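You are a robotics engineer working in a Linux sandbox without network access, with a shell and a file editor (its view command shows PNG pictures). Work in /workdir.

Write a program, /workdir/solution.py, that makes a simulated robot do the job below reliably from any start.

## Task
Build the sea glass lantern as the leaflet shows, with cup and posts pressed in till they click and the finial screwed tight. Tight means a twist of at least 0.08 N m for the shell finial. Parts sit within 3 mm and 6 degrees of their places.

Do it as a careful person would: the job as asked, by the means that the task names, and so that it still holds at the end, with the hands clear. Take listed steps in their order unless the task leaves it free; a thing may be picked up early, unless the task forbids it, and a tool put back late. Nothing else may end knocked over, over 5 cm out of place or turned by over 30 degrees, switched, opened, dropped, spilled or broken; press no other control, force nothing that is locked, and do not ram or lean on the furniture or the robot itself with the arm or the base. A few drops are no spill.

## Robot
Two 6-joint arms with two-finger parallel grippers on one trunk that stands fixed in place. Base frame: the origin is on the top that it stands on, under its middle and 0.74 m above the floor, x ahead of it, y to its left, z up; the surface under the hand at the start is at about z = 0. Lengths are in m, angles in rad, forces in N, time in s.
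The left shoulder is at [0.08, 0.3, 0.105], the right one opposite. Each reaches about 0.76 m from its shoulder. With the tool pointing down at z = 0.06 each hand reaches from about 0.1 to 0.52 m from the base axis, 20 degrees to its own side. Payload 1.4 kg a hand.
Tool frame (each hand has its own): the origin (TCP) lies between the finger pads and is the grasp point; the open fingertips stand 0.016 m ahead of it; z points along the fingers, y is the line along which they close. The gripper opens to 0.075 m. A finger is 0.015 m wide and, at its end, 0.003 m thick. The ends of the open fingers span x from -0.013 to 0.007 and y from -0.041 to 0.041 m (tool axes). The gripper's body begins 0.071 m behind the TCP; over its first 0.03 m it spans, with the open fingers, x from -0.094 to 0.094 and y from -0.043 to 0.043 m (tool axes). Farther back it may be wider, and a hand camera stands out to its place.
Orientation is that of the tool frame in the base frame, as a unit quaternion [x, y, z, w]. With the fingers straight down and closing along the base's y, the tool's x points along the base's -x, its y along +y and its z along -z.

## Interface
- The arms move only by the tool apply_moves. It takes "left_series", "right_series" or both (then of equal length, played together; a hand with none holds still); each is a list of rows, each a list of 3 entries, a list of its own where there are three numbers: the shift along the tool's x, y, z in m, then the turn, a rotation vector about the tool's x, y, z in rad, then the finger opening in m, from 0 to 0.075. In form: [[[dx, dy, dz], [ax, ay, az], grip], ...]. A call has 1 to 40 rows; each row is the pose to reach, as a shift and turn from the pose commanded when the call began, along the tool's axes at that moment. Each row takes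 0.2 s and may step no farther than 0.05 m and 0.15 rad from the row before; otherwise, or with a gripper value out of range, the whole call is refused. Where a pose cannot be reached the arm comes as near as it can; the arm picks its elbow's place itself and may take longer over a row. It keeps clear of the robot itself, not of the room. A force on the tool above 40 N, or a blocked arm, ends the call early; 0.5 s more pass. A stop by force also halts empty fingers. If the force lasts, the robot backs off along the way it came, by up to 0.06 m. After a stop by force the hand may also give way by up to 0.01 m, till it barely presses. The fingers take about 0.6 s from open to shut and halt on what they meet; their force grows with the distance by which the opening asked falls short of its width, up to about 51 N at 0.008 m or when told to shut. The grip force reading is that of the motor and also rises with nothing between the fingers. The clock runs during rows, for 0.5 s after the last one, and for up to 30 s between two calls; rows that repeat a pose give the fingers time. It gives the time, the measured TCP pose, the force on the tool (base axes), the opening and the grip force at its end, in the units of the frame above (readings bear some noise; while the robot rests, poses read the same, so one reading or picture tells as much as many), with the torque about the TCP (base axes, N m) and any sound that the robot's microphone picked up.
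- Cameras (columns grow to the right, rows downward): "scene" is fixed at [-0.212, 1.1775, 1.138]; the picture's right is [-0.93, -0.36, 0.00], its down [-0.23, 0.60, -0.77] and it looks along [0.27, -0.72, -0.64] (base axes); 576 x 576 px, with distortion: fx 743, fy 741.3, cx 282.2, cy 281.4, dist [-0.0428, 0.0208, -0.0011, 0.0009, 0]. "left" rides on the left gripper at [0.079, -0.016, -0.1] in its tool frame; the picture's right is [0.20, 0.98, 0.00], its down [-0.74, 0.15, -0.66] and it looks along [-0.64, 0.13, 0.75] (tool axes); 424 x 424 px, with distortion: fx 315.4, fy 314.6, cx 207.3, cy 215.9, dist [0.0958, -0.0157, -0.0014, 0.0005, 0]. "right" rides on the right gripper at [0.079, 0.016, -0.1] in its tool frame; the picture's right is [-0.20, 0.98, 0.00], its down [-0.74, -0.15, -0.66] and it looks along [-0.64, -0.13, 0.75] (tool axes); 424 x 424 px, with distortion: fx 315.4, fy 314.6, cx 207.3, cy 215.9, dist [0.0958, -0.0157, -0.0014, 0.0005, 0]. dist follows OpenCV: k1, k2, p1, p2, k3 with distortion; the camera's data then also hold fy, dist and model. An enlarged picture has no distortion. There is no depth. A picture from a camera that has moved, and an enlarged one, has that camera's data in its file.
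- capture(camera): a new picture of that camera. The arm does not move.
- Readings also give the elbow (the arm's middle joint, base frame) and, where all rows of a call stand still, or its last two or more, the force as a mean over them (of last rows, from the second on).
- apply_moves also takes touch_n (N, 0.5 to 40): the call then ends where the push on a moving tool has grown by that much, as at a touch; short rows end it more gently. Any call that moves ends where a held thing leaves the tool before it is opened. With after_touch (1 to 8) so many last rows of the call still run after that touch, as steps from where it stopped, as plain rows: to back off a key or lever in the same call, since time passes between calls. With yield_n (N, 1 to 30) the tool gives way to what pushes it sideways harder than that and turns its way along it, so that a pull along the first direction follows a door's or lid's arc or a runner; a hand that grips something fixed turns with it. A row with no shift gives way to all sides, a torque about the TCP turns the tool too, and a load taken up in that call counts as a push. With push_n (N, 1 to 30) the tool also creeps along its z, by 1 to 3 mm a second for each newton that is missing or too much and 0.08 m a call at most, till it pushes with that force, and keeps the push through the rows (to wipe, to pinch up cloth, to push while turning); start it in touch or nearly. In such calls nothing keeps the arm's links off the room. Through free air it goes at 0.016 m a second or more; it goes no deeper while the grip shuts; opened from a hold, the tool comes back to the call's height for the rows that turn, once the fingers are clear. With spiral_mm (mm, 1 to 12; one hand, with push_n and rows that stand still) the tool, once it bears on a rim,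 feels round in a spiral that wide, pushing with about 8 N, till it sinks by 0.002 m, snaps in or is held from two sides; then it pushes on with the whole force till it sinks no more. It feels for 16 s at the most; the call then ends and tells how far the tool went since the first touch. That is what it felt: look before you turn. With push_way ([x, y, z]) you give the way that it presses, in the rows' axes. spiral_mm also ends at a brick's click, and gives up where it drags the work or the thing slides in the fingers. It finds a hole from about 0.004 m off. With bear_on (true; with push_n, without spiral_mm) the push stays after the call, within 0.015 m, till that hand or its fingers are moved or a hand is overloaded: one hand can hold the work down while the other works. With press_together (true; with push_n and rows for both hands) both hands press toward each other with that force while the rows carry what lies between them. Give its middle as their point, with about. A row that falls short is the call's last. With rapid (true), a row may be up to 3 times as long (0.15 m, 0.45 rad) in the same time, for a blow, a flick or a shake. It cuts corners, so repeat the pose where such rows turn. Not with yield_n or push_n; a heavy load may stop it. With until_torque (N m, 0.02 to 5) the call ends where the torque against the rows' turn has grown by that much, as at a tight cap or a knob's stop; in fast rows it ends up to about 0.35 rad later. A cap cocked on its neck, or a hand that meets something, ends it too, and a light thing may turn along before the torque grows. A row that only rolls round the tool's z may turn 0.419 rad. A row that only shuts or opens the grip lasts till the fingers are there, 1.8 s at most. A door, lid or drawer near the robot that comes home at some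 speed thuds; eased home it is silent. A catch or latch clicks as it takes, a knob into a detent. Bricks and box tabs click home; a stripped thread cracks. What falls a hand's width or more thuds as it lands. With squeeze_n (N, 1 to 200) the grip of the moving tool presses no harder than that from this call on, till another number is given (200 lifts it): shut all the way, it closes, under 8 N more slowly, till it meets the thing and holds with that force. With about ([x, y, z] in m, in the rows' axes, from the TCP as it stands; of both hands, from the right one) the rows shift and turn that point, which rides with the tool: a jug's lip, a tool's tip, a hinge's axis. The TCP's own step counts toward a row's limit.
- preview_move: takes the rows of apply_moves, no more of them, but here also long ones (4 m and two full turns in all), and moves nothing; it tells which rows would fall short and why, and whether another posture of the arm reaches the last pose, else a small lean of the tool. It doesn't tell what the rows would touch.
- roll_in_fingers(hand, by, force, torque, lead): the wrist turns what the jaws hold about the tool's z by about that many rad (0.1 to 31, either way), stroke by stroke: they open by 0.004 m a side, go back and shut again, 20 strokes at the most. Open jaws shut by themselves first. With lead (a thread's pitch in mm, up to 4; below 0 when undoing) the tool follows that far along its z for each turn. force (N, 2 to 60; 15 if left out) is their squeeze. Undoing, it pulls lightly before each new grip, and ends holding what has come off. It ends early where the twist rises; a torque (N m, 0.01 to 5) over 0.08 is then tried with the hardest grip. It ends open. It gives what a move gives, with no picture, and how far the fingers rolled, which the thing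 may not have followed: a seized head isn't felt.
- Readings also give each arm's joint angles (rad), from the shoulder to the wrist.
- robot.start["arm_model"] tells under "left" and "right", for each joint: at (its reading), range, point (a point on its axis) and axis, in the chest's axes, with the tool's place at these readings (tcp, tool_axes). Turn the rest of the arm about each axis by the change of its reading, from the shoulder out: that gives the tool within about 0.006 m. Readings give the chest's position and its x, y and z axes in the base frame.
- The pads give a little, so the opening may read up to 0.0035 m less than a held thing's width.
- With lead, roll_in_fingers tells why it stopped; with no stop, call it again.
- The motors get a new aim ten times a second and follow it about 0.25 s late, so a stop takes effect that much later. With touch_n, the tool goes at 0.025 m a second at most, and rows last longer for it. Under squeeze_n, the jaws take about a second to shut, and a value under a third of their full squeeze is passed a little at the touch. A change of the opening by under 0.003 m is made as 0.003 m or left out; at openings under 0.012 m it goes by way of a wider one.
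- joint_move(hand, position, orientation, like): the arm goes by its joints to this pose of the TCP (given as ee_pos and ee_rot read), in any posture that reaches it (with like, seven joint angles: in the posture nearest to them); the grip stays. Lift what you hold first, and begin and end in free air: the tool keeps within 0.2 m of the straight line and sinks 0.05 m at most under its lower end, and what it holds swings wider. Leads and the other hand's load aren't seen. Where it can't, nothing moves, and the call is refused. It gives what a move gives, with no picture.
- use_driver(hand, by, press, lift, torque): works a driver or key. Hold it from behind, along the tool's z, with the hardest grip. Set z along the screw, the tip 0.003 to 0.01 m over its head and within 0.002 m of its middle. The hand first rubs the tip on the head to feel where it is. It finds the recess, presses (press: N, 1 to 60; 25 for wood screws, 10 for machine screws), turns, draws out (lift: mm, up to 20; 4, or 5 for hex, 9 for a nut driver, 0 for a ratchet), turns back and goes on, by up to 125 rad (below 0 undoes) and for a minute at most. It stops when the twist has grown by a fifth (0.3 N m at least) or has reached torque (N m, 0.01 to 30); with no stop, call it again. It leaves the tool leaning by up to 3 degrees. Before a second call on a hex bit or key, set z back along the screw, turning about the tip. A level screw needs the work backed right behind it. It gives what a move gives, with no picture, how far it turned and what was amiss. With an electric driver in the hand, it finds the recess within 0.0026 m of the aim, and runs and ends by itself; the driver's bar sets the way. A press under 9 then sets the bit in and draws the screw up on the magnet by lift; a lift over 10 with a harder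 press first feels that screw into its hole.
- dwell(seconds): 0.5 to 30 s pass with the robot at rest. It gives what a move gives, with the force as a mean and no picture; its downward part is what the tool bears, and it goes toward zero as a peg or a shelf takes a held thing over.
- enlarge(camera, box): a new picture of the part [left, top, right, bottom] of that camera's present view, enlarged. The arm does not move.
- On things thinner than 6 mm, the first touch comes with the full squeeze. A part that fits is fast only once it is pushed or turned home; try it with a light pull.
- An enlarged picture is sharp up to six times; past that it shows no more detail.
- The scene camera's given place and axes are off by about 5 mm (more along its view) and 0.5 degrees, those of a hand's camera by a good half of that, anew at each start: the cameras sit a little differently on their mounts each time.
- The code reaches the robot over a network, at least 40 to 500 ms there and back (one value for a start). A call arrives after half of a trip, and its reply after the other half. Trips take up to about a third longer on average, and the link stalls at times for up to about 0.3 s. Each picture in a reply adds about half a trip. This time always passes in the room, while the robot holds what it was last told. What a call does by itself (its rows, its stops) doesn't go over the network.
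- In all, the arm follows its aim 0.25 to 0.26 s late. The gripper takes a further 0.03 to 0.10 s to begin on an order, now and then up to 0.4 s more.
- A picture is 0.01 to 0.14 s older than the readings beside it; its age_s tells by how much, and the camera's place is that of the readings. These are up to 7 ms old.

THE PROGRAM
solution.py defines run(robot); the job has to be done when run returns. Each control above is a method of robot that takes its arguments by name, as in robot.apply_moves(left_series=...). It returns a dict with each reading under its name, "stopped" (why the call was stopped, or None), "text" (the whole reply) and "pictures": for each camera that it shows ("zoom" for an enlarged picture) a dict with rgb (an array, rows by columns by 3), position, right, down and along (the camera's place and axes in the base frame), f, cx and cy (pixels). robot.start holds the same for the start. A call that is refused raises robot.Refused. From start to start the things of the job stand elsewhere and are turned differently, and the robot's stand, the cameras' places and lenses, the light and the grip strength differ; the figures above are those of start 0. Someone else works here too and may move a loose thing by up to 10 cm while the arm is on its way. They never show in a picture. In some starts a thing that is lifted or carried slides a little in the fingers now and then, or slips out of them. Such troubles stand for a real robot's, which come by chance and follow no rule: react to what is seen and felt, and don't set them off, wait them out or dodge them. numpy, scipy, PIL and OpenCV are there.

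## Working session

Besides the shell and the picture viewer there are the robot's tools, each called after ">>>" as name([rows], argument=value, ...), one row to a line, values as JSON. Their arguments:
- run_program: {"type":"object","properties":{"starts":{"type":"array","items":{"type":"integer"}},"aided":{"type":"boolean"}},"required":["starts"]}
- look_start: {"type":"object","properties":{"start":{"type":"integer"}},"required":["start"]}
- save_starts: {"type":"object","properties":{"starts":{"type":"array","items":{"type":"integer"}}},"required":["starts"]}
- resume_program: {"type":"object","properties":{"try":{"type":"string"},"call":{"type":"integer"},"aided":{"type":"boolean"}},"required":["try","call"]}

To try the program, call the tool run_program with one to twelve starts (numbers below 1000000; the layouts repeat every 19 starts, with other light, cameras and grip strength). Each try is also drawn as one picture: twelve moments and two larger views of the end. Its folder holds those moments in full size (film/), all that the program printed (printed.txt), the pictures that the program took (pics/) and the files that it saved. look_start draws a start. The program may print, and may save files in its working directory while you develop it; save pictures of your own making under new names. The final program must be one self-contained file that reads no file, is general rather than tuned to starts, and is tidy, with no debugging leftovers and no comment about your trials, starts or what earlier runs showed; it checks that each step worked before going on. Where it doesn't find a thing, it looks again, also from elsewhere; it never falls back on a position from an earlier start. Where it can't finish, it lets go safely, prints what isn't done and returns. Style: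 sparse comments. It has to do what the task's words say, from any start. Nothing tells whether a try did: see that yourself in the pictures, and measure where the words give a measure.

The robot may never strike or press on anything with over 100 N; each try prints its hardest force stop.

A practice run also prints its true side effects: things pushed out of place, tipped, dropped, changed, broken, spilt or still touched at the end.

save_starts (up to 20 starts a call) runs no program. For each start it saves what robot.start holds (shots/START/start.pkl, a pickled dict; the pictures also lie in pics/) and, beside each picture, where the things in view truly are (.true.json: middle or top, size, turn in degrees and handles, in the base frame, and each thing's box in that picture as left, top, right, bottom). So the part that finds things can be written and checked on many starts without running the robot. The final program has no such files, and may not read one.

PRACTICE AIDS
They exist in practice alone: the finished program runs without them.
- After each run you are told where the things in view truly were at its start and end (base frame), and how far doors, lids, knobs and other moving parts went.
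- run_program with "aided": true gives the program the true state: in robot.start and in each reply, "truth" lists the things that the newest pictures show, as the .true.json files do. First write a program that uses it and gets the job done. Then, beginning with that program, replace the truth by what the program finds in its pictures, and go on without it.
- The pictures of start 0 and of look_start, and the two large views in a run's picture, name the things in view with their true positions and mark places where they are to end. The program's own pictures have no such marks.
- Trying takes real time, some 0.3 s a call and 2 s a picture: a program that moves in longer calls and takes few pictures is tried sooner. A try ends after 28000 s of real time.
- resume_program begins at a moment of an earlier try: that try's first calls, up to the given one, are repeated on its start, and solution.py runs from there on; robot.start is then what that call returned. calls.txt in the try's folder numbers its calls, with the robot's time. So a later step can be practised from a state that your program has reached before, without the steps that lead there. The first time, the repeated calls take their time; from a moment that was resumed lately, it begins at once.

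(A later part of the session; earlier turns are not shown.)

```bash
cd /workdir && cat src/d_see.py src/d_spot.py
```

```text
# ---------------------------------------------------------------- pictures

BINS = 8
EDGE_CONTRAST = 0.3


def camera_pose(data):
    u, _, v = np.linalg.svd(np.array([data['right'], data['down'], data['along']], float).T)
    return pose(data['position'], u @ v)


def edge_worth(gradient):
    return gradient ** 2 / (gradient ** 2 + EDGE_CONTRAST ** 2)


class Picture:
    """A picture without distortion."""

    def __init__(self, camera, data):
        self.camera, self.f, self.centre = camera, data['f'], np.array([data['cx'], data['cy']])
        self.rgb = np.asarray(data['rgb'])
        self.size = np.array(self.rgb.shape[1::-1])
        if 'dist' in data:
            K = np.array([[self.f, 0, data['cx']], [0, data['fy'], data['cy']], [0, 0, 1]])
            even = np.array([K[0], [0, self.f, data['cy']], K[2]])
            maps = cv2.initUndistortRectifyMap(K, np.asarray(data['dist'], float), None, even, tuple(self.size), cv2.CV_32FC1)
            self.rgb = cv2.remap(self.rgb, *maps, cv2.INTER_CUBIC, borderMode=cv2.BORDER_REPLICATE)
        self.tone = cv2.GaussianBlur(np.sqrt(self.rgb.astype(np.float32) + 4), (0, 0), 0.7)
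        self.maps = {}

    def pixels(self, eye, points):
        seen = apply(inverse(eye), points)
        return seen[..., :2] / np.maximum(seen[..., 2:], 1e-3) * self.f + self.centre

    def rays(self, eye, pixels):
        pixels = np.atleast_2d(pixels)
        return np.c_[(pixels - self.centre) / self.f, np.ones(len(pixels))] @ eye[:3, :3].T

    def shows(self, pixels, border=4):
        return ((pixels > border) & (pixels < self.size - 1 - border)).all(-1)

    def edges_across(self, pixels, normals, reach, count=4):
        """Offsets and worth of the strongest edges on the lines through the pixels."""
        steps = np.arange(-reach - 1, reach + 2)[:, None]
        profile = 0
        for side in (-1.5, 0, 1.5):
            at = (pixels[:, None] + steps * normals[:, None] + side * (normals[:, ::-1] * (1, -1))[:, None]).astype(np.float32)
            profile = profile + cv2.remap(self.tone, at, None, cv2.INTER_LINEAR, borderMode=cv2.BORDER_REPLICATE) / 3
        gradient = np.linalg.norm(profile[:, 2:] - profile[:, :-2], axis=2) / 2
        a, b, c = gradient[:, :-2], gradient[:, 1:-1], gradient[:, 2:]
        peaks = np.where((b > a) & (b >= c), b, 0)
        offsets = np.arange(1 - reach, reach) + np.clip(0.5 * (a - c) / np.minimum(a - 2 * b + c, -1e-6), -0.5, 0.5)
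        best = np.argsort(-peaks, 1)[:, :count]
        return np.take_along_axis(offsets, best, 1), edge_worth(np.take_along_axis(peaks, best, 1))

    def edge_maps(self, cell):
        """For each direction, how clearly an edge runs near each cell of the shrunken picture."""
        if cell not in self.maps:
            tone = cv2.resize(self.tone, None, fx=1 / cell, fy=1 / cell, interpolation=cv2.INTER_AREA)
            gx, gy = cv2.Sobel(tone, -1, 1, 0, scale=1 / 8), cv2.Sobel(tone, -1, 0, 1, scale=1 / 8)
            xx, xy, yy = (gx * gx).sum(2), (gx * gy).sum(2), (gy * gy).sum(2)
            maps = []
            for a in np.arange(BINS) * math.pi / BINS:
                across = xx * math.cos(a) ** 2 + xy * math.sin(2 * a) + yy * math.sin(a) ** 2
                worth = across / (across + EDGE_CONTRAST ** 2) * (across > 0.8 * (xx + yy))
                maps.append(cv2.GaussianBlur(worth.astype(np.float32), (0, 0), 1.0))
            self.maps[cell] = np.minimum(np.array(maps) * 1.3, 1)
        return self.maps[cell]

    def shift_scores(self, outlines, cell, window):
        """For each outline (pixels, normals), how well it lies on edges at every shift within the window."""
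        n = int(window / cell) + 1
        maps = np.pad((self.edge_maps(cell) * 255).astype(np.uint8), ((0, 0), (2 * n + 1,) * 2, (2 * n + 1,) * 2), constant_values=25)
        patches = np.lib.stride_tricks.sliding_window_view(maps, (2 * n + 1, 2 * n + 1), (1, 2))
        scores = []
        for pixels, normals in outlines:
            at = np.clip(np.round((pixels + 0.5) / cell - 0.5).astype(int) + n + 1, 0, np.array(patches.shape[2:0:-1]) - 1)
            direction = np.round(np.arctan2(normals[:, 1], normals[:, 0]) / math.pi * BINS).astype(int) % BINS
            scores.append(patches[direction, at[:, 1], at[:, 0]].sum(0, dtype=np.float32) / (255 * max(len(at), 20)))
        return np.array(scores), np.stack(np.meshgrid(*[np.arange(-n, n + 1) * cell] * 2), -1)


def outline(picture, eye, shape, T, gap, border=4):
    """Points on the edges of a shape that face the camera, in its own frame, with their pixels and normals."""
    local_eye = apply(inverse(T), eye[:3, 3])
    edges = shape.edges_from(local_eye)
    edges = edges[(apply(inverse(eye) @ T, edges)[..., 2] > 0.02).all(1)]
    ends = picture.pixels(eye, apply(T, edges))
    lengths = np.linalg.norm(ends[:, 1] - ends[:, 0], axis=1)
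    points, edge = along_edges(edges, lengths, gap)
    pixels = picture.pixels(eye, apply(T, points))
    keep = picture.shows(pixels, border) & ((np.arange(len(edge)) * 0.618034) % 1 < lengths[edge] / gap)
    keep[keep] = ~shape.hides(points[keep], local_eye)
    return points[keep], pixels[keep], (unit(ends[:, 1] - ends[:, 0])[:, ::-1] * (-1, 1))[edge[keep]]


class Sight:
    """The edges of some bodies, as a picture should show them."""

    def __init__(self, world, picture, bodies, gap, border=4, covers=True):
        self.world, self.picture, self.bodies = world, picture, bodies
        eye = world.pose(world.cameras[picture.camera])
        poses = [world.pose(body) for body in bodies]
        parts = [outline(picture, eye, body.shape, T, gap, border) for body, T in zip(bodies, poses)]
        owner = np.concatenate([np.full(len(part[0]), k) for k, part in enumerate(parts)])
        points, pixels, normals = (np.vstack(column) for column in zip(*parts))
        placed = np.vstack([apply(T, part[0]) for T, part in zip(poses, parts)])
        seen = ~world.hidden(placed, picture.camera, eye[:3, 3], bodies) if covers else np.ones(len(placed), bool)
        for k, (body, T) in enumerate(zip(bodies, poses)):
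            rest = seen & (owner != k)
            seen[rest] = ~body.shape.hides(apply(inverse(T), placed[rest]), apply(inverse(T), eye[:3, 3]))
        self.owner, self.points, self.pixels, self.normals = owner[seen], points[seen], pixels[seen], normals[seen]
        self.scale = picture.f / np.linalg.norm(placed[seen] - eye[:3, 3], axis=1)

    def __len__(self):
        return len(self.points)

    def project(self):
        """Where the points lie for the present state, and how they move with each of its terms."""
        eye, eye_motion = self.world.motion(self.world.cameras[self.picture.camera])
        pixels, slopes = np.zeros((len(self), 2)), np.zeros((len(self), 2, len(self.world.x)))
        for k in np.unique(self.owner):
            T, motion = self.world.motion(self.bodies[k])
            mine = self.owner == k
            points = apply(T, self.points[mine])
            seen = apply(inverse(eye), points)
            flat = seen[:, :2] / seen[:, 2:]
            pull = (eye[:3, :2].T - flat[..., None] * eye[:3, 2]) * self.picture.f / seen[:, 2, None, None]
            pixels[mine] = flat * self.picture.f + self.picture.centre
            slopes[mine] = np.concatenate([pull, np.cross(points[:, None], pull)], 2) @ (motion - eye_motion)
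        return pixels, slopes


def align(world, picture, bodies):
    """Search as widely as the state is in doubt, and move it to where the bodies' edges meet the picture's."""
    P = world.P
    for _ in range(3):
        sight = Sight(world, picture, bodies, 8, -10)
        if len(sight) < 12:
            return
        some = np.unique(np.linspace(0, len(sight) - 1, 220).astype(int))
        pixels, slopes = (a[some] for a in sight.project())
        used = np.flatnonzero(slopes.any((0, 1)))
        values, vectors = np.linalg.eigh(P[np.ix_(used, used)])
        moves = slopes[..., used] @ (vectors * np.sqrt(np.maximum(values, 0)))
        mean = moves.mean(0)
        shift_doubt = mean @ mean.T + np.eye(2) * 4
        window = min(3.2 * math.sqrt(shift_doubt.diagonal().max()) + 2, 160)
        bends = (moves - mean).reshape(2 * len(some), -1)
        modes = (bends @ np.linalg.eigh(bends.T @ bends)[1][:, :-5:-1]).T.reshape(-1, len(some), 2)
        sizes = np.linalg.norm(modes, axis=(1, 2)) / math.sqrt(len(some))
        for cell in (1, 1.5, 2, 3, 4):
            halves = np.round(sizes / cell).astype(int)
            if np.prod(2 * halves + 1) * (window / cell) ** 2 < 45000:
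                break
        halves = np.minimum(halves, (4, 2, 1, 0)[:len(halves)])
        grid = np.array(list(itertools.product(*[np.arange(-h, h + 1) * 2.4 / (h + 0.5) for h in halves])))
        guesses = pixels + np.tensordot(grid, modes, 1)
        scores, shifts = picture.shift_scores([(guess, sight.normals[some]) for guess in guesses], cell, window)
        scores -= 0.004 * ((grid ** 2).sum(1)[:, None, None] + (shifts @ np.linalg.inv(shift_doubt) * shifts).sum(2))
        k, row, column = np.unravel_index(scores.argmax(), scores.shape)
        weights = np.full(2 * len(some), 2.0 / len(some) / cell ** 2)
        x0 = world.x
        for _ in range(2):
            world.x, narrowed = world.corrected(x0, P, slopes.reshape(len(weights), -1), (guesses[k] + shifts[row, column] - pixels).ravel(), weights)
            pixels, slopes = (a[some] for a in sight.project())
        P = narrowed
        if cell < 2:
            return


def fit(world, picture, bodies, x0):
    """Lay the bodies' edges on the picture's. Gives the new covariance, and each body's share of edges met and count."""
    for reach, blur in ((7, 2.5), (4, 1.3), (3, 0.8)):
        sight = Sight(world, picture, bodies, 5)
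        if len(sight) < 12:
            return world.P, np.zeros(len(bodies)), np.zeros(len(bodies))
        offsets, worth = picture.edges_across(sight.pixels, sight.normals, reach)
        for _ in range(3):
            pixels, slopes = sight.project()
            misses = offsets - ((pixels - sight.pixels) * sight.normals).sum(1)[:, None]
            odds = worth * np.exp(-misses ** 2 / (2 * (blur ** 2 + (0.0001 * sight.scale[:, None]) ** 2)))
            odds /= odds.sum(1, keepdims=True) + 0.1
            met = odds.sum(1)
            totals = np.bincount(sight.owner, met, len(bodies))
            weights = met * np.minimum(1, 20 / (totals + 1e-9))[sight.owner] / (0.6 ** 2 + (0.00012 * sight.scale) ** 2)
            world.x, P = world.corrected(x0, world.P, np.einsum('nij,ni->nj', slopes, sight.normals),
                                         (odds * misses).sum(1) / (met + 1e-9), weights)
    counts = np.bincount(sight.owner, minlength=len(bodies))
    return P, np.bincount(sight.owner, met > 0.5, len(bodies)) / np.maximum(counts, 1), counts


def observe(world, picture, bodies, least=0.7, fewest=25, each=0.0):
    """Update the world from a picture. True if the bodies were seen, False if they should have been, else None."""
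    x0 = world.x
    if len(Sight(world, picture, bodies, 5)) < fewest:
        return None
    align(world, picture, bodies)
    P, shares, counts = fit(world, picture, bodies, x0)
    doubt = np.sqrt(world.P.diagonal()) + 1e-9
    surprise = (world.x - x0) / doubt @ np.linalg.solve(world.P / np.outer(doubt, doubt) + 1e-9 * np.eye(len(x0)), (world.x - x0) / doubt)
    world.last = (bodies[0].kind, shares @ counts / max(counts.sum(), 1), counts.sum(), surprise)  # DEBUG
    if counts.sum() >= 0.8 * fewest and shares @ counts > least * counts.sum() and (shares[counts > 25] >= each).all() and surprise < 60:
        world.P = P
        return True
    world.x = x0
    return False


# ---------------------------------------------------------------- spotting things that are not yet known

# Colours as log red/green, log blue/green and log green, beside those of the table's wood: middle and spread.
WOOD = np.array([0.23, -0.42, 5.05])
COLOURS = {'wood': ((0, 0, -0.1), (0.035, 0.055, 0.35)), 'slate': ((-0.21, 0.36, 0), (0.04, 0.05, 0.25)),
           'white': ((-0.15, 0.27, 0.25), (0.05, 0.06, 0.2)), 'shell': ((-0.07, 0.15, -0.15), (0.04, 0.05, 0.35)),
           'copper': ((0.45, -0.35, -0.7), (0.1, 0.2, 0.5)), 'wax': ((0.32, -0.85, -0.3), (0.1, 0.35, 0.35)),
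           'brass': ((0.22, -1.05, -0.65), (0.09, 0.35, 0.45)), 'blue': ((-0.35, 0.76, -0.85), (0.12, 0.14, 0.25)),
           'green': ((-0.6, -0.4, -0.55), (0.28, 0.22, 0.25))}
# For each kind its colours, the width and height of the patch that they make, and how far off its middle that may lie.
Patch = collections.namedtuple('Patch', 'colours width height reach')
PATCHES = {'leaflet': Patch(('white', 'shell'), 0.12, 0.13, 0.2), 'base': Patch(('slate',), 0.04, 0.02, 0.05),
           'roof': Patch(('copper',), 0.03, 0.02, 0.04), 'pane block': Patch(('blue', 'green'), 0.05, 0.06, 0.08),
           'post block': Patch(('shell', 'white'), 0.05, 0.07, 0.1), 'frame': Patch(('white',), 0.05, 0.01, 0.07),
           'candle': Patch(('wax',), 0.015, 0.025, 0.025), 'cup': Patch(('brass', 'white'), 0.015, 0.015, 0.025),
           'finial': Patch(('shell', 'white', 'brass'), 0.012, 0.014, 0.025), 'post': Patch(('shell', 'white'), 0.025, 0.01, 0.05),
           'pane': Patch(('blue', 'green'), 0.03, 0.003, 0.05)}
# The tilts in degrees at which things can lie, besides standing.
LYING = {'post': (90,), 'candle': (90,), 'cup': (90, 180), 'finial': (90, 119.6)}
# The leaflet faces the robot, within this range.
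LEAFLET_TURN = 0.7
CELL = 0.005
FLOOR_GRID = np.stack(np.meshgrid(np.arange(-0.1, 1.1, CELL), np.arange(-0.9, 0.6, CELL), [0.0]), -1)[:, :, 0]


def tints(picture, pixels):
    logs = np.log(picture.tone ** 2 + 2)
    red, green, blue = np.moveaxis(cv2.remap(logs, pixels.astype(np.float32), None, cv2.INTER_LINEAR, borderMode=cv2.BORDER_REPLICATE), -1, 0)
    return np.stack([red - green, blue - green, green], -1)


def likeness(tint, colours):
    """How surely the tints are of one of the colours rather than of bare wood or anything else."""
    def odds(colour):
        middle, width = COLOURS[colour]
        return np.exp(-0.5 * (((tint - middle) / width) ** 2).sum(-1))

    best = np.max([odds(colour) for colour in colours], 0)
    return best / (best + odds('wood') + 0.03)


def tints_of(world, picture, bodies):
    """The tints of what shows of some bodies."""
    eye = world.pose(world.cameras[picture.camera])
    points = np.vstack([apply(world.pose(body), 0.9 * body.shape.skin + 0.1 * body.shape.middle) for body in bodies])
    pixels = picture.pixels(eye, points)
    pixels = pixels[picture.shows(pixels) & ~world.hidden(points, picture.camera, eye[:3, 3], bodies)]
    return tints(picture, pixels[None])[0] if len(pixels) else np.zeros((0, 3))


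class Scan:
    """The colours of a picture, laid out on the plane of the table; what is known there is blanked."""

    def __init__(self, world, picture):
        self.world, self.picture = world, picture
        eye = world.pose(world.cameras[picture.camera])
        self.eye, pixels = eye[:3, 3], picture.pixels(eye, FLOOR_GRID)
        self.shown = picture.shows(pixels, 1) & (apply(inverse(eye), FLOOR_GRID)[..., 2] > 0.05)
        self.bare = self.shown.copy()
        self.tint = tints(picture, np.clip(pixels, 0, picture.size))
        self.blank_known()
        wood = self.tint[self.bare & world.on_table(FLOOR_GRID) & (np.abs(self.tint - WOOD) < (0.13, 0.15, 0.7)).all(-1)]
        self.wood = np.median(wood, 0) if len(wood) > 200 else WOOD

    def blank_known(self):
        coarse = self.bare[::2, ::2].copy()
        coarse[coarse] = ~self.world.hidden(FLOOR_GRID[::2, ::2][coarse] + 0.001 * UP, self.picture.camera, self.eye)
        self.bare &= cv2.resize(coarse.astype(np.uint8), self.bare.shape[::-1], interpolation=cv2.INTER_NEAREST) > 0

    def patches(self, kind, count, ledge=None):
        """The middles of the patches on the table, or on a ledge, that have the colours and the size of a kind of thing, the best first."""
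        colours, width, height, _ = PATCHES[kind]
        height += 0 if ledge is None else ledge[2]
        middles = self.eye + (FLOOR_GRID - self.eye) * (1 - height / self.eye[2])
        if ledge is None:
            bare = (cv2.erode(self.bare.astype(np.uint8), np.ones((3, 3))) > 0) & self.world.on_table(middles)
        else:
            bare = self.shown & (np.linalg.norm(middles - ledge, axis=-1) < 0.1)
        like = np.zeros(bare.shape, np.float32)
        like[bare] = likeness(self.tint[bare] - self.wood, colours)
        score = cv2.GaussianBlur(like, (0, 0), width / CELL) - 0.8 * cv2.GaussianBlur(like, (0, 0), 2 * width / CELL)
        peaks = (score >= cv2.dilate(score, np.ones((int(width / CELL) * 2 + 1,) * 2))) & (score > 0.05)
        order = np.argsort(-score[peaks])[:count]
        self.scores = score[peaks][order]  # DEBUG
        return middles[peaks][order]


def rests_of(kind):
    """The poses in which a thing can rest on the table, with its middle over the origin."""
    shape, rests = SHAPES[kind], [np.eye(4)]
    for tilt in LYING.get(kind, ()):
        R = axis_turn(1, tilt * DEGREE)
        rests.append(pose((*-(R @ shape.middle)[:2], -(shape.corners @ R[2]).min()), R))
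    return rests


def match(world, picture, body, spot):
    """Put a body in the resting pose near a spot in which its edges meet the picture's best."""
    eye = world.pose(world.cameras[picture.camera])
    scale = picture.f / np.linalg.norm(spot - eye[:3, 3])
    cell = min((1, 1.5, 2, 3, 4), key=lambda cell: abs(cell - body.shape.radius * scale / 35))
    step = 2.5 * cell / (body.shape.radius * scale)
    poses, outlines, level = [], [], spot[2] - PATCHES[body.kind].height
    for rest in rests_of(body.kind)[:None if body.lost_at is not None or body.kind == 'finial' else 1]:
        period = max(body.shape.period, step) if abs(rest[2, 2]) > 0.99 else 2 * math.pi
        period = LEAFLET_TURN if body.kind == 'leaflet' else period
        for yaw in np.linspace(-period / 2, period / 2, int(period / step + 0.999), endpoint=False):
            poses.append(flat_pose(*spot[:2], level, body.lost_yaw + yaw) @ rest)
            world.put(body, poses[-1], np.zeros(6))
            sight = Sight(world, picture, world.family(body), 3 * cell, -500, covers=False)
            outlines.append((sight.pixels, sight.normals))
    scores, shifts = picture.shift_scores(outlines, cell, PATCHES[body.kind].reach * scale)
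    counts = np.array([len(pixels) for pixels, _ in outlines])
    scores *= (counts / max(counts.max(), 1))[:, None, None] ** 0.2
    k, row, column = np.unravel_index(scores.argmax(), scores.shape)
    ray = picture.rays(eye, picture.pixels(eye, spot) + shifts[row, column])[0]
    moved = eye[:3, 3] + ray * (spot[2] - eye[2, 3]) / min(ray[2], -1e-3)
    world.put(body, shifted(poses[k], moved - spot), spread(0.04, 0.0002, 0.1, 8), about=flat_pose(*moved[:2], level))


def right_way_round(world, picture, candle):
    """Tell the ends of a lying candle apart by the wick. False if the end that faces the camera is hidden."""
    eye, T = world.pose(world.cameras[picture.camera]), world.pose(candle)
    ways = [T, T @ pose(2 * candle.shape.middle, axis_turn(0, math.pi))]
    near, far = sorted(ways, key=lambda way: np.linalg.norm(apply(way, WICK[0]) - eye[:3, 3]))
    wick = apply(near, WICK)
    if world.hidden(wick, picture.camera, eye[:3, 3], [candle]).any():
        return False
    pixels = picture.pixels(eye, wick)
    across = np.tile(unit(pixels[-1] - pixels[0])[::-1] * (-1, 1), (len(pixels), 1))
    half = WICK_RADIUS * picture.f / np.linalg.norm(wick[0] - eye[:3, 3])
    offsets, worth = picture.edges_across(pixels, across, int(2 * half) + 4)
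    sides = [(worth * (np.abs(offsets - side * (half + 0.5)) < half + 1)).max(1) for side in (-1, 1)]
    note('   wick', np.median(np.minimum(*sides)))  # DEBUG
    world.put(candle, near if np.median(np.minimum(*sides)) > 0.55 else far, spread(0.002, 0.0002, 0.1, 3), about=flat_pose(*T[:3, 3]))
    return True


def table_edge(world, picture):
    """Where the table ends on the right, if the picture shows it."""
    eye = world.pose(world.cameras[picture.camera])
    for y in np.arange(-0.44, -0.68, -0.003):
        points = np.linspace((0, y, 0), (0.7, y, 0), 70)
        pixels = picture.pixels(eye, points)
        seen = picture.shows(pixels) & (apply(inverse(eye), points)[:, 2] > 0.05)
        pixels = pixels[seen & ~world.hidden(points, picture.camera, eye[:3, 3])] if seen.sum() > 20 else ()
        if len(pixels) > 20:
            offsets, worth = picture.edges_across(pixels, np.tile(unit(pixels[-1] - pixels[0])[::-1] * (-1, 1), (len(pixels), 1)), 4)
            if ((worth > 0.5) & (np.abs(offsets) < 2)).any(1).mean() > 0.75:
                return y
    return None
```

```bash
cd /workdir && cat src/e_plan.py src/f_rig.py
```

```text
# ---------------------------------------------------------------- keeping clear

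FAR = 0.05
JOINT_COST = np.array([1.5, 1.5, 1.2, 0.8, 0.7, 0.5])


class Failed(Exception):
    """A step could not be done."""


class NoWay(Failed):
    """An arm cannot get where it should."""


class NotFound(Failed):
    """A thing was looked for in vain."""


class Astray(Failed):
    """A thing is not where it was thought to be."""

    def __init__(self, body):
        super().__init__(f'the {body} was not where it should be')
        self.body = body


def other(hand):
    return HANDS[hand == 'left']


def home(hand):
    return AS_READ[hand].solve(pose(FOOT[hand] + (0.2, 0, 0.27), down_tool(0, 0.75)))


def line(A, B, count):
    step = difference(B, A)
    return np.array([nudged(A, step * share) for share in np.linspace(0, 1, count)])


def joint_line(a, b, gap=0.05):
    return np.linspace(a, b, int(np.abs((b - a) * JOINT_COST).max() / gap) + 2)


class Room:
    """All that one hand, with what it holds, has to keep clear of."""

    def __init__(self, world, hand, gap=None, skip=(), balls=None):
        self.arm, self.wall = world.arm(hand), world.wall
        self.gap = world.gap[hand] if gap is None else gap
        # What has not been found yet may be anywhere.
        self.floor = max([-0.003] + [world.height(body) for body in world.missing() + world.unchecked() if body.kind != 'leaflet'])
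        self.front = FRONT_WALL if world.all('leaflet')[0].anchor is not None else FRONT_WALL - 0.23
        held = [body for body in world.children(hand) if body not in skip]
        self.load = np.vstack([np.zeros((0, 3))] + [apply(world.local(body), body.shape.skin[:120]) for body in held])
        self.things = [(body.shape, inverse(world.pose(body))) for body in world.things()
                       if body not in skip and body.parent != hand]
        balls = world.balls(other(hand)) if balls is None else balls
        self.balls = np.vstack([POLE, np.reshape(balls, (-1, 4)) + (0, 0, 0, 0.012), np.r_[FOOT[other(hand)] + SHOULDER[2] * UP, 0.067]])
        self.guard = np.vstack([guard_balls(hand, self.gap) + (0, 0, 0, 0.005), np.c_[self.load, np.full(len(self.load), 0.015)]])
        self.tree = cKDTree(self.balls[:, :3])

    def clearance(self, q):
        """For each posture, the least distance to anything, up to FAR."""
        q = np.reshape(q, (-1, 6))
        points, radii = arm_balls(self.arm, q, self.gap)
        points = np.concatenate([points[:, UPPER_ARM_BALLS - 2:], apply(self.arm.forward(q), self.load)], 1)
        radii = np.r_[(radii + np.clip(0.25 * (radii - 0.012), 0, 0.008))[UPPER_ARM_BALLS - 2:], np.zeros(len(self.load))]
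        gaps = np.minimum(np.minimum(points[..., 2] - self.floor, self.front - points[..., 0]), points[..., 1] - self.wall)
        for shape, back in self.things:
            near = np.linalg.norm(points - apply(inverse(back), shape.middle), axis=-1) < shape.radius + radii + FAR
            if near.any():
                gaps[near] = np.minimum(gaps[near], shape.distance(apply(back, points[near])))
        distances, nearest = self.tree.query(points, 4, distance_upper_bound=0.15)
        gaps = np.minimum(gaps, (distances - np.r_[self.balls[:, 3], 0][nearest]).min(-1)) - radii
        return np.minimum(np.minimum(gaps.min(1), guard_distance(self.arm.hand, q - self.arm.offsets, self.guard)), FAR)

    def path(self, start, goal, margin=0.02):
        """Corners of a free way through joint space."""
        ends = np.minimum(self.clearance([start, goal]) - 0.003, margin)

        def free(a, b):
            qs = joint_line(a, b)
            need = np.full(len(qs), margin)
            for end, least in zip((start, goal), ends):
                need = np.minimum(need, least + 0.06 * np.abs((qs - end) * JOINT_COST).max(1))
            return all((self.clearance(qs[k::3]) >= need[k::3]).all() for k in range(min(3, len(qs))))

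        random = np.random.default_rng(1)
        nodes, verdicts = np.array([start, goal]), {}
        for scatter in (0, 0.001, 0.15, 0.3, 0.5, 0.8):
            if scatter:
                extra = start + (goal - start) * random.choice([0, 0.5, 1], (60, 1)) + random.normal(0, scatter, (60, 6)) / JOINT_COST
                extra[:, 1] -= scatter * random.uniform(0, 2, 60)
                if scatter < 0.1:
                    extra = np.array([start + (goal - start) * share - (0, rise, 0, 0, 0, 0) for share in (0, 0.5, 1) for rise in (0.1, 0.2, 0.35, 0.6)])
                extra = np.clip(extra, self.arm.low + 0.1, self.arm.high - 0.1)
                extra = extra[self.arm.reach(self.arm.forward(extra))[1] > 0]
                nodes = np.vstack([nodes, extra[self.clearance(extra) > margin + 0.005][:25]])
            costs = np.linalg.norm((nodes[:, None] - nodes) * JOINT_COST, axis=2) + 0.15
            for _ in range(40):
                for (i, j), verdict in verdicts.items():
                    costs[i, j] = costs[j, i] = costs[i, j] if verdict else 0
                before = dijkstra(costs, indices=1, return_predecessors=True)[1]
                if before[0] < 0:
                    break
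                way = [0]
                while way[-1] != 1:
                    way.append(before[way[-1]])
                for step in zip(way, way[1:]):
                    if step not in verdicts:
                        verdicts[step] = free(*nodes[list(step)])
                    if not verdicts[step]:
                        break
                else:
                    return nodes[way]
        if margin > 0.012:
            return self.path(start, goal, 0.012)
        raise NoWay(f'the {self.arm.hand} arm found no free way')


# ---------------------------------------------------------------- where to look from

def looking_along(direction, roll):
    z = unit(direction)
    x = unit(np.cross((0.01, 1.0, 0.02), z))
    return np.stack([x, np.cross(z, x), z], -1) @ axis_turn(2, roll)


def vantages(world, hand, target, distances, heights, random, count=4000):
    """Postures and camera places from which the target shows in the part of the picture that the fingers leave free."""
    azimuth, height = random.uniform(-math.pi, math.pi, count), random.uniform(*heights, count) * DEGREE
    away = np.c_[np.cos(azimuth) * np.cos(height), np.sin(azimuth) * np.cos(height), np.sin(height)]
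    ray = np.c_[random.uniform(-0.2, 0.2, count), random.uniform(-0.42, -0.25, count), np.ones(count)]
    R = looking_along(-away, random.uniform(-math.pi, math.pi, count)) @ np.swapaxes(looking_along(ray, 0.0), 1, 2)
    eyes = target + away * random.uniform(*distances, (count, 1))
    q, room = world.arm(hand).reach(pose(eyes, R) @ inverse(world.local(world.cameras[hand])))
    return q[room > 0.06], eyes[room > 0.06]


# ---------------------------------------------------------------- grasps

STANDOFF = 0.065
Grasp = collections.namedtuple('Grasp', 'hand tool skew goal postures')


def pinch(heading, tilt, point, tips=None):
    """A tool pose at a point; with tips, at the height where the fingers' lowest corner lies at that level."""
    z = point[2] if tips is None else tips + 0.016 * math.cos(tilt) + 0.007 * abs(math.sin(tilt))
    return pose((point[0], point[1], z), down_tool(heading, tilt))


def crosswise(height, depths, headings, cost=0.0):
    """Grasps across a thing's axis from these sides, with the fingertips that far past it."""
    return [(pinch(h, t, (0, 0, height)) @ flat_pose(0, 0, depth - 0.016, flip), cost + 0.5 * abs(t - 1.0) + 60 * (depths[0] - depth))
            for h in headings for t in np.arange(20, 161, 5) * DEGREE for depth in depths for flip in (0, math.pi)]


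def grasps_of(kind):
    """Tool poses in the thing's frame, each with what it costs."""
    sides, around = np.arange(4) * math.pi / 2, np.arange(24) * math.pi / 12
    tilts = np.arange(0, 46, 5) * DEGREE
    either_way = np.r_[tilts, -tilts[2:7:2]]
    if kind == 'post':
        return ([(pinch(h, t, (0, 0, z)), t + 8 * abs(z - 0.097)) for h in sides for t in tilts for z in (0.097, 0.085)]
                + crosswise(0.095, (0.006, 0.003), sides, 2.0))
    if kind == 'pane':
        return [(pinch(h, t, (0.03 * max(t - 0.45, 0) * math.cos(h), 0, z)), 0.5 * t + 8 * abs(z - 0.08)) for h in sides[::2]
                for t in tilts + 0.1 for z in (0.087, 0.08, 0.073) if t < 0.7 + 20 * (z - 0.073)]
    if kind == 'frame':
        return [(flat_pose(0, 0, 0, side) @ pinch(h, t, (0, 0.0501), 0.001), max(t, -3 * t)) for side in sides for h in sides[::2] for t in either_way]
    if kind == 'base':
        return [(flat_pose(0, 0, 0, side) @ pinch(h, 0, (x - 0.003 * math.cos(h), 0.0643), 0.019), 0) for side in sides for h in sides[::2] for x in (-PITCH, PITCH)]
    if kind == 'roof':
        return [(pinch(h, t, (-0.01 * math.sin(t) * math.cos(h), -0.01 * math.sin(t) * math.sin(h)), 0.032), max(t, -3 * t))
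                for h in sides for t in either_way]
    if kind == 'finial':
        return crosswise(0.017, (0.008, 0.004), around) + crosswise(0.023, (0.008,), around, 0.2) + crosswise(0.008, (0.008,), around, 0.5)
    tips = {'cup': 0.005, 'candle': 0.019}[kind]
    upright = [(pinch(h, t, (-0.007 * math.sin(t) * math.cos(h), -0.007 * math.sin(t) * math.sin(h)), tips), max(t, -3 * t))
               for h in around for t in either_way]
    return upright + (crosswise(0.035, (0.011,), around, 2.0) if kind == 'candle' else crosswise(0.013, (0.004,), around, 2.0))


# Width between the fingers, opening on the way, squeeze, the lift that frees it, and the height over its seat where it enters.
Handling = collections.namedtuple('Handling', 'width opening squeeze lift entry')
HANDLING = {'base': Handling(0.0115, 0.026, 200, 0.0, 0.0), 'cup': Handling(0.047, 0.072, 40, 0.03, 0.007),
            'candle': Handling(0.04, 0.068, 18, 0.03, 0.013), 'post': Handling(0.02, 0.036, 200, 0.032, 0.014),
            'pane': Handling(0.003, 0.02, 200, 0.03, 0.11), 'frame': Handling(0.022, 0.042, 200, 0.03, 0.01),
            'roof': Handling(0.034, 0.058, 200, 0.03, 0.008), 'finial': Handling(0.028, 0.042, 25, 0.03, 0.008)}
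GRASPS = {kind: [np.array(column) for column in zip(*grasps_of(kind))] for kind in HANDLING}
HOVER = 0.018
# These parts are pressed in by aiming this far below their seats.
CLICKING, PRESS_DEPTH = ('cup', 'post'), 0.03


def backed_off(T, by=STANDOFF):
    return T @ pose((0, 0, -by))


def variants(shape, T):
    """The poses in which a shape looks the same as in T."""
    return T[..., None, :, :] @ pose(R=axis_turn(2, np.arange(0, 2 * math.pi - 0.01, shape.period or math.pi / 12)))


def stations(T, rise):
    """Tool poses at a grasp or release: backed off, there, and lifted."""
    return np.stack([backed_off(T), T, shifted(T, rise * UP)], -3)


def comfort(q, room):
    """The cost of postures: near limits, or with a wrist that is turned far."""
    wrist = 0.2 * q[..., 1, 4] ** 4 + 0.05 * q[..., 1, 5] ** 2
    stretch = 0.4 * np.maximum(q[..., 1, 1] - 0.6, 0)
    return np.where(room.min(-1) > 0, 3 * np.maximum(0.12 - room.min(-1), 0) + wrist + stretch, np.inf)


def rated(arm, tools, handling, rise):
    """Postures for the stations of tool poses, and their cost; it has no end where the hand would meet the table."""
    corners = np.array([(0.0, handling.opening / 2, 0.016), (-0.094, 0.043, -0.06), (0.1, 0.02, -0.09)])
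    above = apply(tools, np.vstack([corners, corners * (1, -1, 1)]))[..., 2].min(-1) > 0.001
    # High up, the wrist turns freely only with the camera under the hand.
    above &= (tools[..., 2, 0] < 0.1) | (tools[..., 2, 3] < 0.1)
    q, cost = np.zeros(above.shape + (3, 6)), np.full(above.shape, np.inf)
    q[above], room = arm.reach(stations(tools[above], rise))
    cost[above] = comfort(q[above], room)
    return q, cost


def ease(world, kind, start, goals):
    """For each row of goals, the least cost of taking a thing from start to one of them, judged by reach alone."""
    handling, (tools, costs) = HANDLING[kind], GRASPS[kind]
    least = np.full(goals.shape[:-3], np.inf)
    for arm in map(world.arm, HANDS):
        cost = costs + rated(arm, start @ tools, handling, handling.lift)[1]
        good = np.argsort(cost)[:min(32, np.isfinite(cost).sum())]
        if len(good):
            cost = cost[good] + rated(arm, goals[..., None, :, :] @ tools[good], handling, handling.entry + HOVER)[1]
            least = np.minimum(least, cost.min((-1, -2)))
    return least


def skewed(shape, T, by):
    """The pose T, turned about the upright through the shape's middle."""
    middle = apply(T, shape.middle)
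    return pose(middle, axis_turn(2, by)) @ shifted(T, -middle)


def plan_grasp(world, body, goals, start=None, hover=None, spare=0.0, skew=0.0):
    """The best way to take the body from where it is and to leave it at one of the goals, or None."""
    held = body.parent in HANDS and start is None
    start = world.pose(body) if start is None else start
    handling = HANDLING[body.kind]
    tools, costs = (inverse(world.local(body))[None], 0) if held else GRASPS[body.kind]
    options, found = [], {}
    for hand in [body.parent] if held else HANDS:
        arm = world.arm(hand)
        picks, cost = rated(arm, skewed(body.shape, start, skew) @ tools, handling, handling.lift)
        cost = np.zeros(1) if held else costs + cost
        for tried in body.grasps:
            cost += 0.3 * (hand == tried.hand) * (np.linalg.norm(tools[:, :3, :3] - tried.tool[:3, :3], axis=(1, 2)) < 0.5)
        good = np.flatnonzero(np.isfinite(cost))
        if not held:
            good = good[guard_distance(hand, picks[good, 1] - arm.offsets, guard_balls(hand, handling.opening)) > 0]
        places, more = rated(arm, goals @ tools[good, None], handling, handling.entry + HOVER if hover is None else hover)
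        cost = cost[good, None] + more
        if body.kind in CLICKING:
            pressed = arm.solve(shifted(goals @ tools[good, None], -PRESS_DEPTH * UP)) - arm.offsets
            cost += 3 * (guard_distance(hand, pressed.reshape(-1, 6), guard_balls(hand, handling.width)) < 0).reshape(cost.shape)
        options += [(cost[i, j], hand, good[i], j, picks[good[i]], places[i, j]) for i, j in np.argwhere(np.isfinite(cost))]
    rooms = {hand: Room(world, hand, handling.opening, [body], ()) for hand in HANDS}

    def tightness(key, hand, q, spare=0.0):
        if key not in found:
            clear = rooms[hand].clearance(np.vstack([np.linspace(q[0], q[1], 4), q[2]])).min() - spare
            found[key] = np.inf if clear < (0.0015 if body.kind != 'base' else -0.009) else 60 * max(0.006 - clear, 0)
        return found[key]

    best, best_cost = None, np.inf
    for cost, hand, i, j, pick, place in sorted(options, key=lambda option: option[0]):
        if cost >= best_cost or len(found) > 600:
            break
        cost += 0 if held else tightness((hand, i), hand, pick)
        cost += tightness((hand, i, j), hand, place, spare) if cost < best_cost else 0
        if cost < best_cost:
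            best, best_cost = Grasp(hand, tools[i], skew, j, place if held else pick), cost
    return best


# ---------------------------------------------------------------- driving the robot

OPEN = 0.075
STIFFNESS = np.array([80.0, 80.0, 80.0, 10.0, 10.0, 10.0])
FRICTION_LAG = np.array([0.0045, 0.007, 0.008, 0.0065, 0.0065, 0.0055])


class Rig:
    """Moves the arms in true joint angles and keeps the world up to date."""

    def __init__(self, robot):
        self.robot, self.world, self.reply = robot, World(robot.start), robot.start
        self.aim = dict(self.world.q)
        self.grip = {hand: OPEN for hand in HANDS}
        self.bias = {hand: np.zeros(6) for hand in HANDS}
        self.lenses = {camera: Picture(camera, data) for camera, data in robot.start['pictures'].items()}
        self.clicked, self.adrift = False, {hand: False for hand in HANDS}

    def send(self, hand, aims, grips=None, **options):
        """Command these joint readings, a row each. Gives why the call was stopped, or None."""
        arm, grips = AS_READ[hand], [self.grip[hand]] * len(aims) if grips is None else grips
        rows, last = [], self.aim[hand]
        for aim, grip in zip(aims, grips):
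            step = difference(arm.forward(aim), arm.forward(last))
            parts = int(max(np.linalg.norm(step[:3]) / 0.042, np.linalg.norm(step[3:]) / 0.13)) + 1
            rows += [(part, grip) for part in np.linspace(last, aim, parts + 1)[1:]]
            last = aim
        for first in range(0, len(rows), 40):
            chunk = rows[first:first + 40]
            steps = inverse(arm.forward(self.aim[hand])) @ arm.forward([aim for aim, _ in chunk])
            series = [[T[:3, 3].tolist(), turn_vector(T[:3, :3]).tolist(), float(grip)] for T, (_, grip) in zip(steps, chunk)]
            self.reply = self.robot.apply_moves(**{hand + '_series': series}, **options)
            cut = self.reply['stopped'] or ('out of reach' if 'out of reach' in self.reply['text'] else None)
            q = joint_reading(self.reply, hand)
            way = [aim - chunk[-1][0] + q for aim, _ in chunk] if len(chunk) > 6 and not cut else ()
            self.world.note_joints(hand, q, way)
            self.world.note_joints(other(hand), joint_reading(self.reply, other(hand)))
            self.world.gap = {h: self.reply[h + '_finger_gap'] for h in HANDS}
            self.aim[hand], self.grip[hand] = chunk[-1]
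            for halted in HANDS if self.reply['stopped'] else [hand] if cut else []:
                self.aim[halted], self.adrift[halted] = self.world.q[halted], True
            self.clicked |= 'click' in self.reply['text'] or 'snap' in self.reply['text']
            trace_call(self, hand, cut, options)  # DEBUG
            for body in self.world.children(hand):
                if self.grip[hand] == 0 and not self.holds(hand, body):
                    raise Astray(body)
            if cut:
                return cut
        return None

    def holds(self, hand, body):
        width = HANDLING[body.kind].width
        return max(width - 0.006, 0.0008) < self.world.gap[hand] < width + 0.006 and 'left the tool' not in (self.reply.get('stopped') or '')

    def follow(self, hand, path, pace=1.0, **options):
        """Go smoothly along true joint angles, leading each joint by the lag that its friction causes."""
        path = np.asarray(path) - self.world.joint_errors(hand, path)
        path = np.vstack([self.world.q[hand]] + [joint_line(a, b)[1:] for a, b in zip([self.world.q[hand], *path], path)])
        tools = AS_READ[hand].forward(path)
        turns = np.linalg.norm(np.diff(tools[:, :3, :3], axis=0), axis=(1, 2)) / math.sqrt(2)
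        lengths = np.max([np.linalg.norm(np.diff(tools[:, :3, 3], axis=0), axis=1) / 0.04, turns / 0.12,
                          np.abs(np.diff(path, axis=0)).max(1) / 0.15], 0) / pace
        reached = np.r_[0, np.cumsum(lengths + 1e-9)]
        speeds = np.arange(1, int(reached[-1]) + 4)
        speeds = np.minimum(np.minimum(speeds, speeds[::-1]), 3.0)
        rows = np.array([np.interp(np.cumsum(speeds) / speeds.sum() * reached[-1], reached, joint) for joint in path.T]).T
        lead, aims = self.aim[hand] - self.world.q[hand] - self.bias[hand], []
        for before, row in zip([path[0], *rows], rows):
            lead = np.clip(lead + 4 * (row - before), -FRICTION_LAG, FRICTION_LAG)
            aims.append(row + lead * (1 + PLAY / FRICTION_LAG) + self.bias[hand])
        cut = self.send(hand, aims + aims[-1:], **options)
        if not cut and reached[-1] * pace > 3:
            self.bias[hand] += 0.25 * np.clip(self.aim[hand] - self.world.q[hand] - lead - self.bias[hand], -0.008, 0.008)
        return cut

    def travel(self, hand, q, pace=1.0, skip=()):
        """Go to a posture by a free way."""
        path = Room(self.world, hand, skip=skip).path(self.world.joints(hand), q)
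        cut = self.follow(hand, path[1:], pace)
        if self.adrift[hand] and not cut:
            self.anchor(hand)
        return cut

    def anchor(self, hand):
        """After a stop, or a row that fell short, the commanded pose is known only roughly; a move by the joints sets it again."""
        T, angles = AS_READ[hand].forward(self.aim[hand]), self.reply[hand + '_joint angles']
        try:
            self.reply = self.robot.joint_move(hand=hand, position=T[:3, 3].tolist(), like=angles,
                                               orientation=Rotation.from_matrix(T[:3, :3]).as_quat().tolist())
        except self.robot.Refused:
            return
        self.adrift[hand] = False
        self.world.note_joints(hand, joint_reading(self.reply, hand))
        note('   anchored', (self.aim[hand] - self.world.q[hand]) * 1000)  # DEBUG

    def slide(self, hand, T, pace=0.4, **options):
        """Move the tool in a straight line."""
        here = self.world.pose(hand)
        step = difference(T, here)
        count = int(max(np.linalg.norm(step[:3]) / 0.01, np.linalg.norm(step[3:]) / 0.05)) + 2
        return self.follow(hand, self.world.arm(hand).solve(line(here, T, count)[1:]), pace, **options)

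    def creep(self, hand, T):
        """A short move by the readings. A joint that goes on the same way keeps the lead that it has."""
        world = self.world
        miss = world.arm(hand).solve(T) - world.joints(hand)
        way = np.sign(miss)
        lead = np.clip((self.aim[hand] - world.q[hand] - self.bias[hand]) * way, FRICTION_LAG, 3 * FRICTION_LAG)
        aim = world.q[hand] + miss + way * (lead + PLAY) + world.play[hand] + self.bias[hand]
        aim = np.where(np.abs(miss) > 0.0012, aim, self.aim[hand])
        return self.send(hand, [(aim + self.aim[hand]) / 2, aim, aim])

    def nudge(self, hand, T, centre=(0, 0, 0), within=0.0006, tries=7):
        """Correct small misses of the tool pose; they count at the centre, given in the tool's frame."""
        for count in range(tries):
            if np.linalg.norm((apply(T, centre) - apply(self.world.pose(hand), centre)) * (1, 1, 0.3)) < within + 0.0001 * count:
                return
            self.creep(hand, T)

    def lean(self, hand, rest, point, start, end):
        """From the aim rest, push straight down at a point with a force that goes from start to end."""
        give = -self.world.arm(hand).jacobian(self.world.joints(hand), point)[2] / STIFFNESS
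        forces = np.r_[np.linspace(start, end, int(abs(end - start) / 4) + 2)[1:], end]
        return self.send(hand, rest + give * forces[:, None])

    def relax(self, hand):
        self.send(hand, np.linspace(self.aim[hand], self.world.q[hand] + self.bias[hand], 4)[1:])

    def set_grip(self, hand, opening, **options):
        self.send(hand, [self.aim[hand]] * 2, [opening] * 2, **options)
        return self.world.gap[hand]

    def picture(self, camera, points=None, margin=0.01):
        """A new picture: the whole view, or an enlargement that just holds the points."""
        lens, data = self.lenses[camera], None
        if points is not None:
            eye = self.world.pose(self.world.cameras[camera])
            pixels = np.clip(lens.pixels(eye, points), 0, lens.size - 1)
            pad = margin * lens.f / np.linalg.norm(np.mean(points, 0) - eye[:3, 3])
            half = max(np.ptp(pixels, axis=0).max() / 2 + pad, lens.size[0] / 12)
            if half < 0.42 * lens.size[0]:
                middle = np.clip((pixels.min(0) + pixels.max(0)) / 2, half, lens.size - half)
                data = self.robot.enlarge(camera=camera, box=np.r_[middle - half, middle + half].tolist())['pictures']['zoom']
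        if data is None:
            data = self.robot.capture(camera=camera)['pictures'][camera]
        picture = Picture(camera, data)
        trace_picture(self, picture, data)  # DEBUG
        return picture
```

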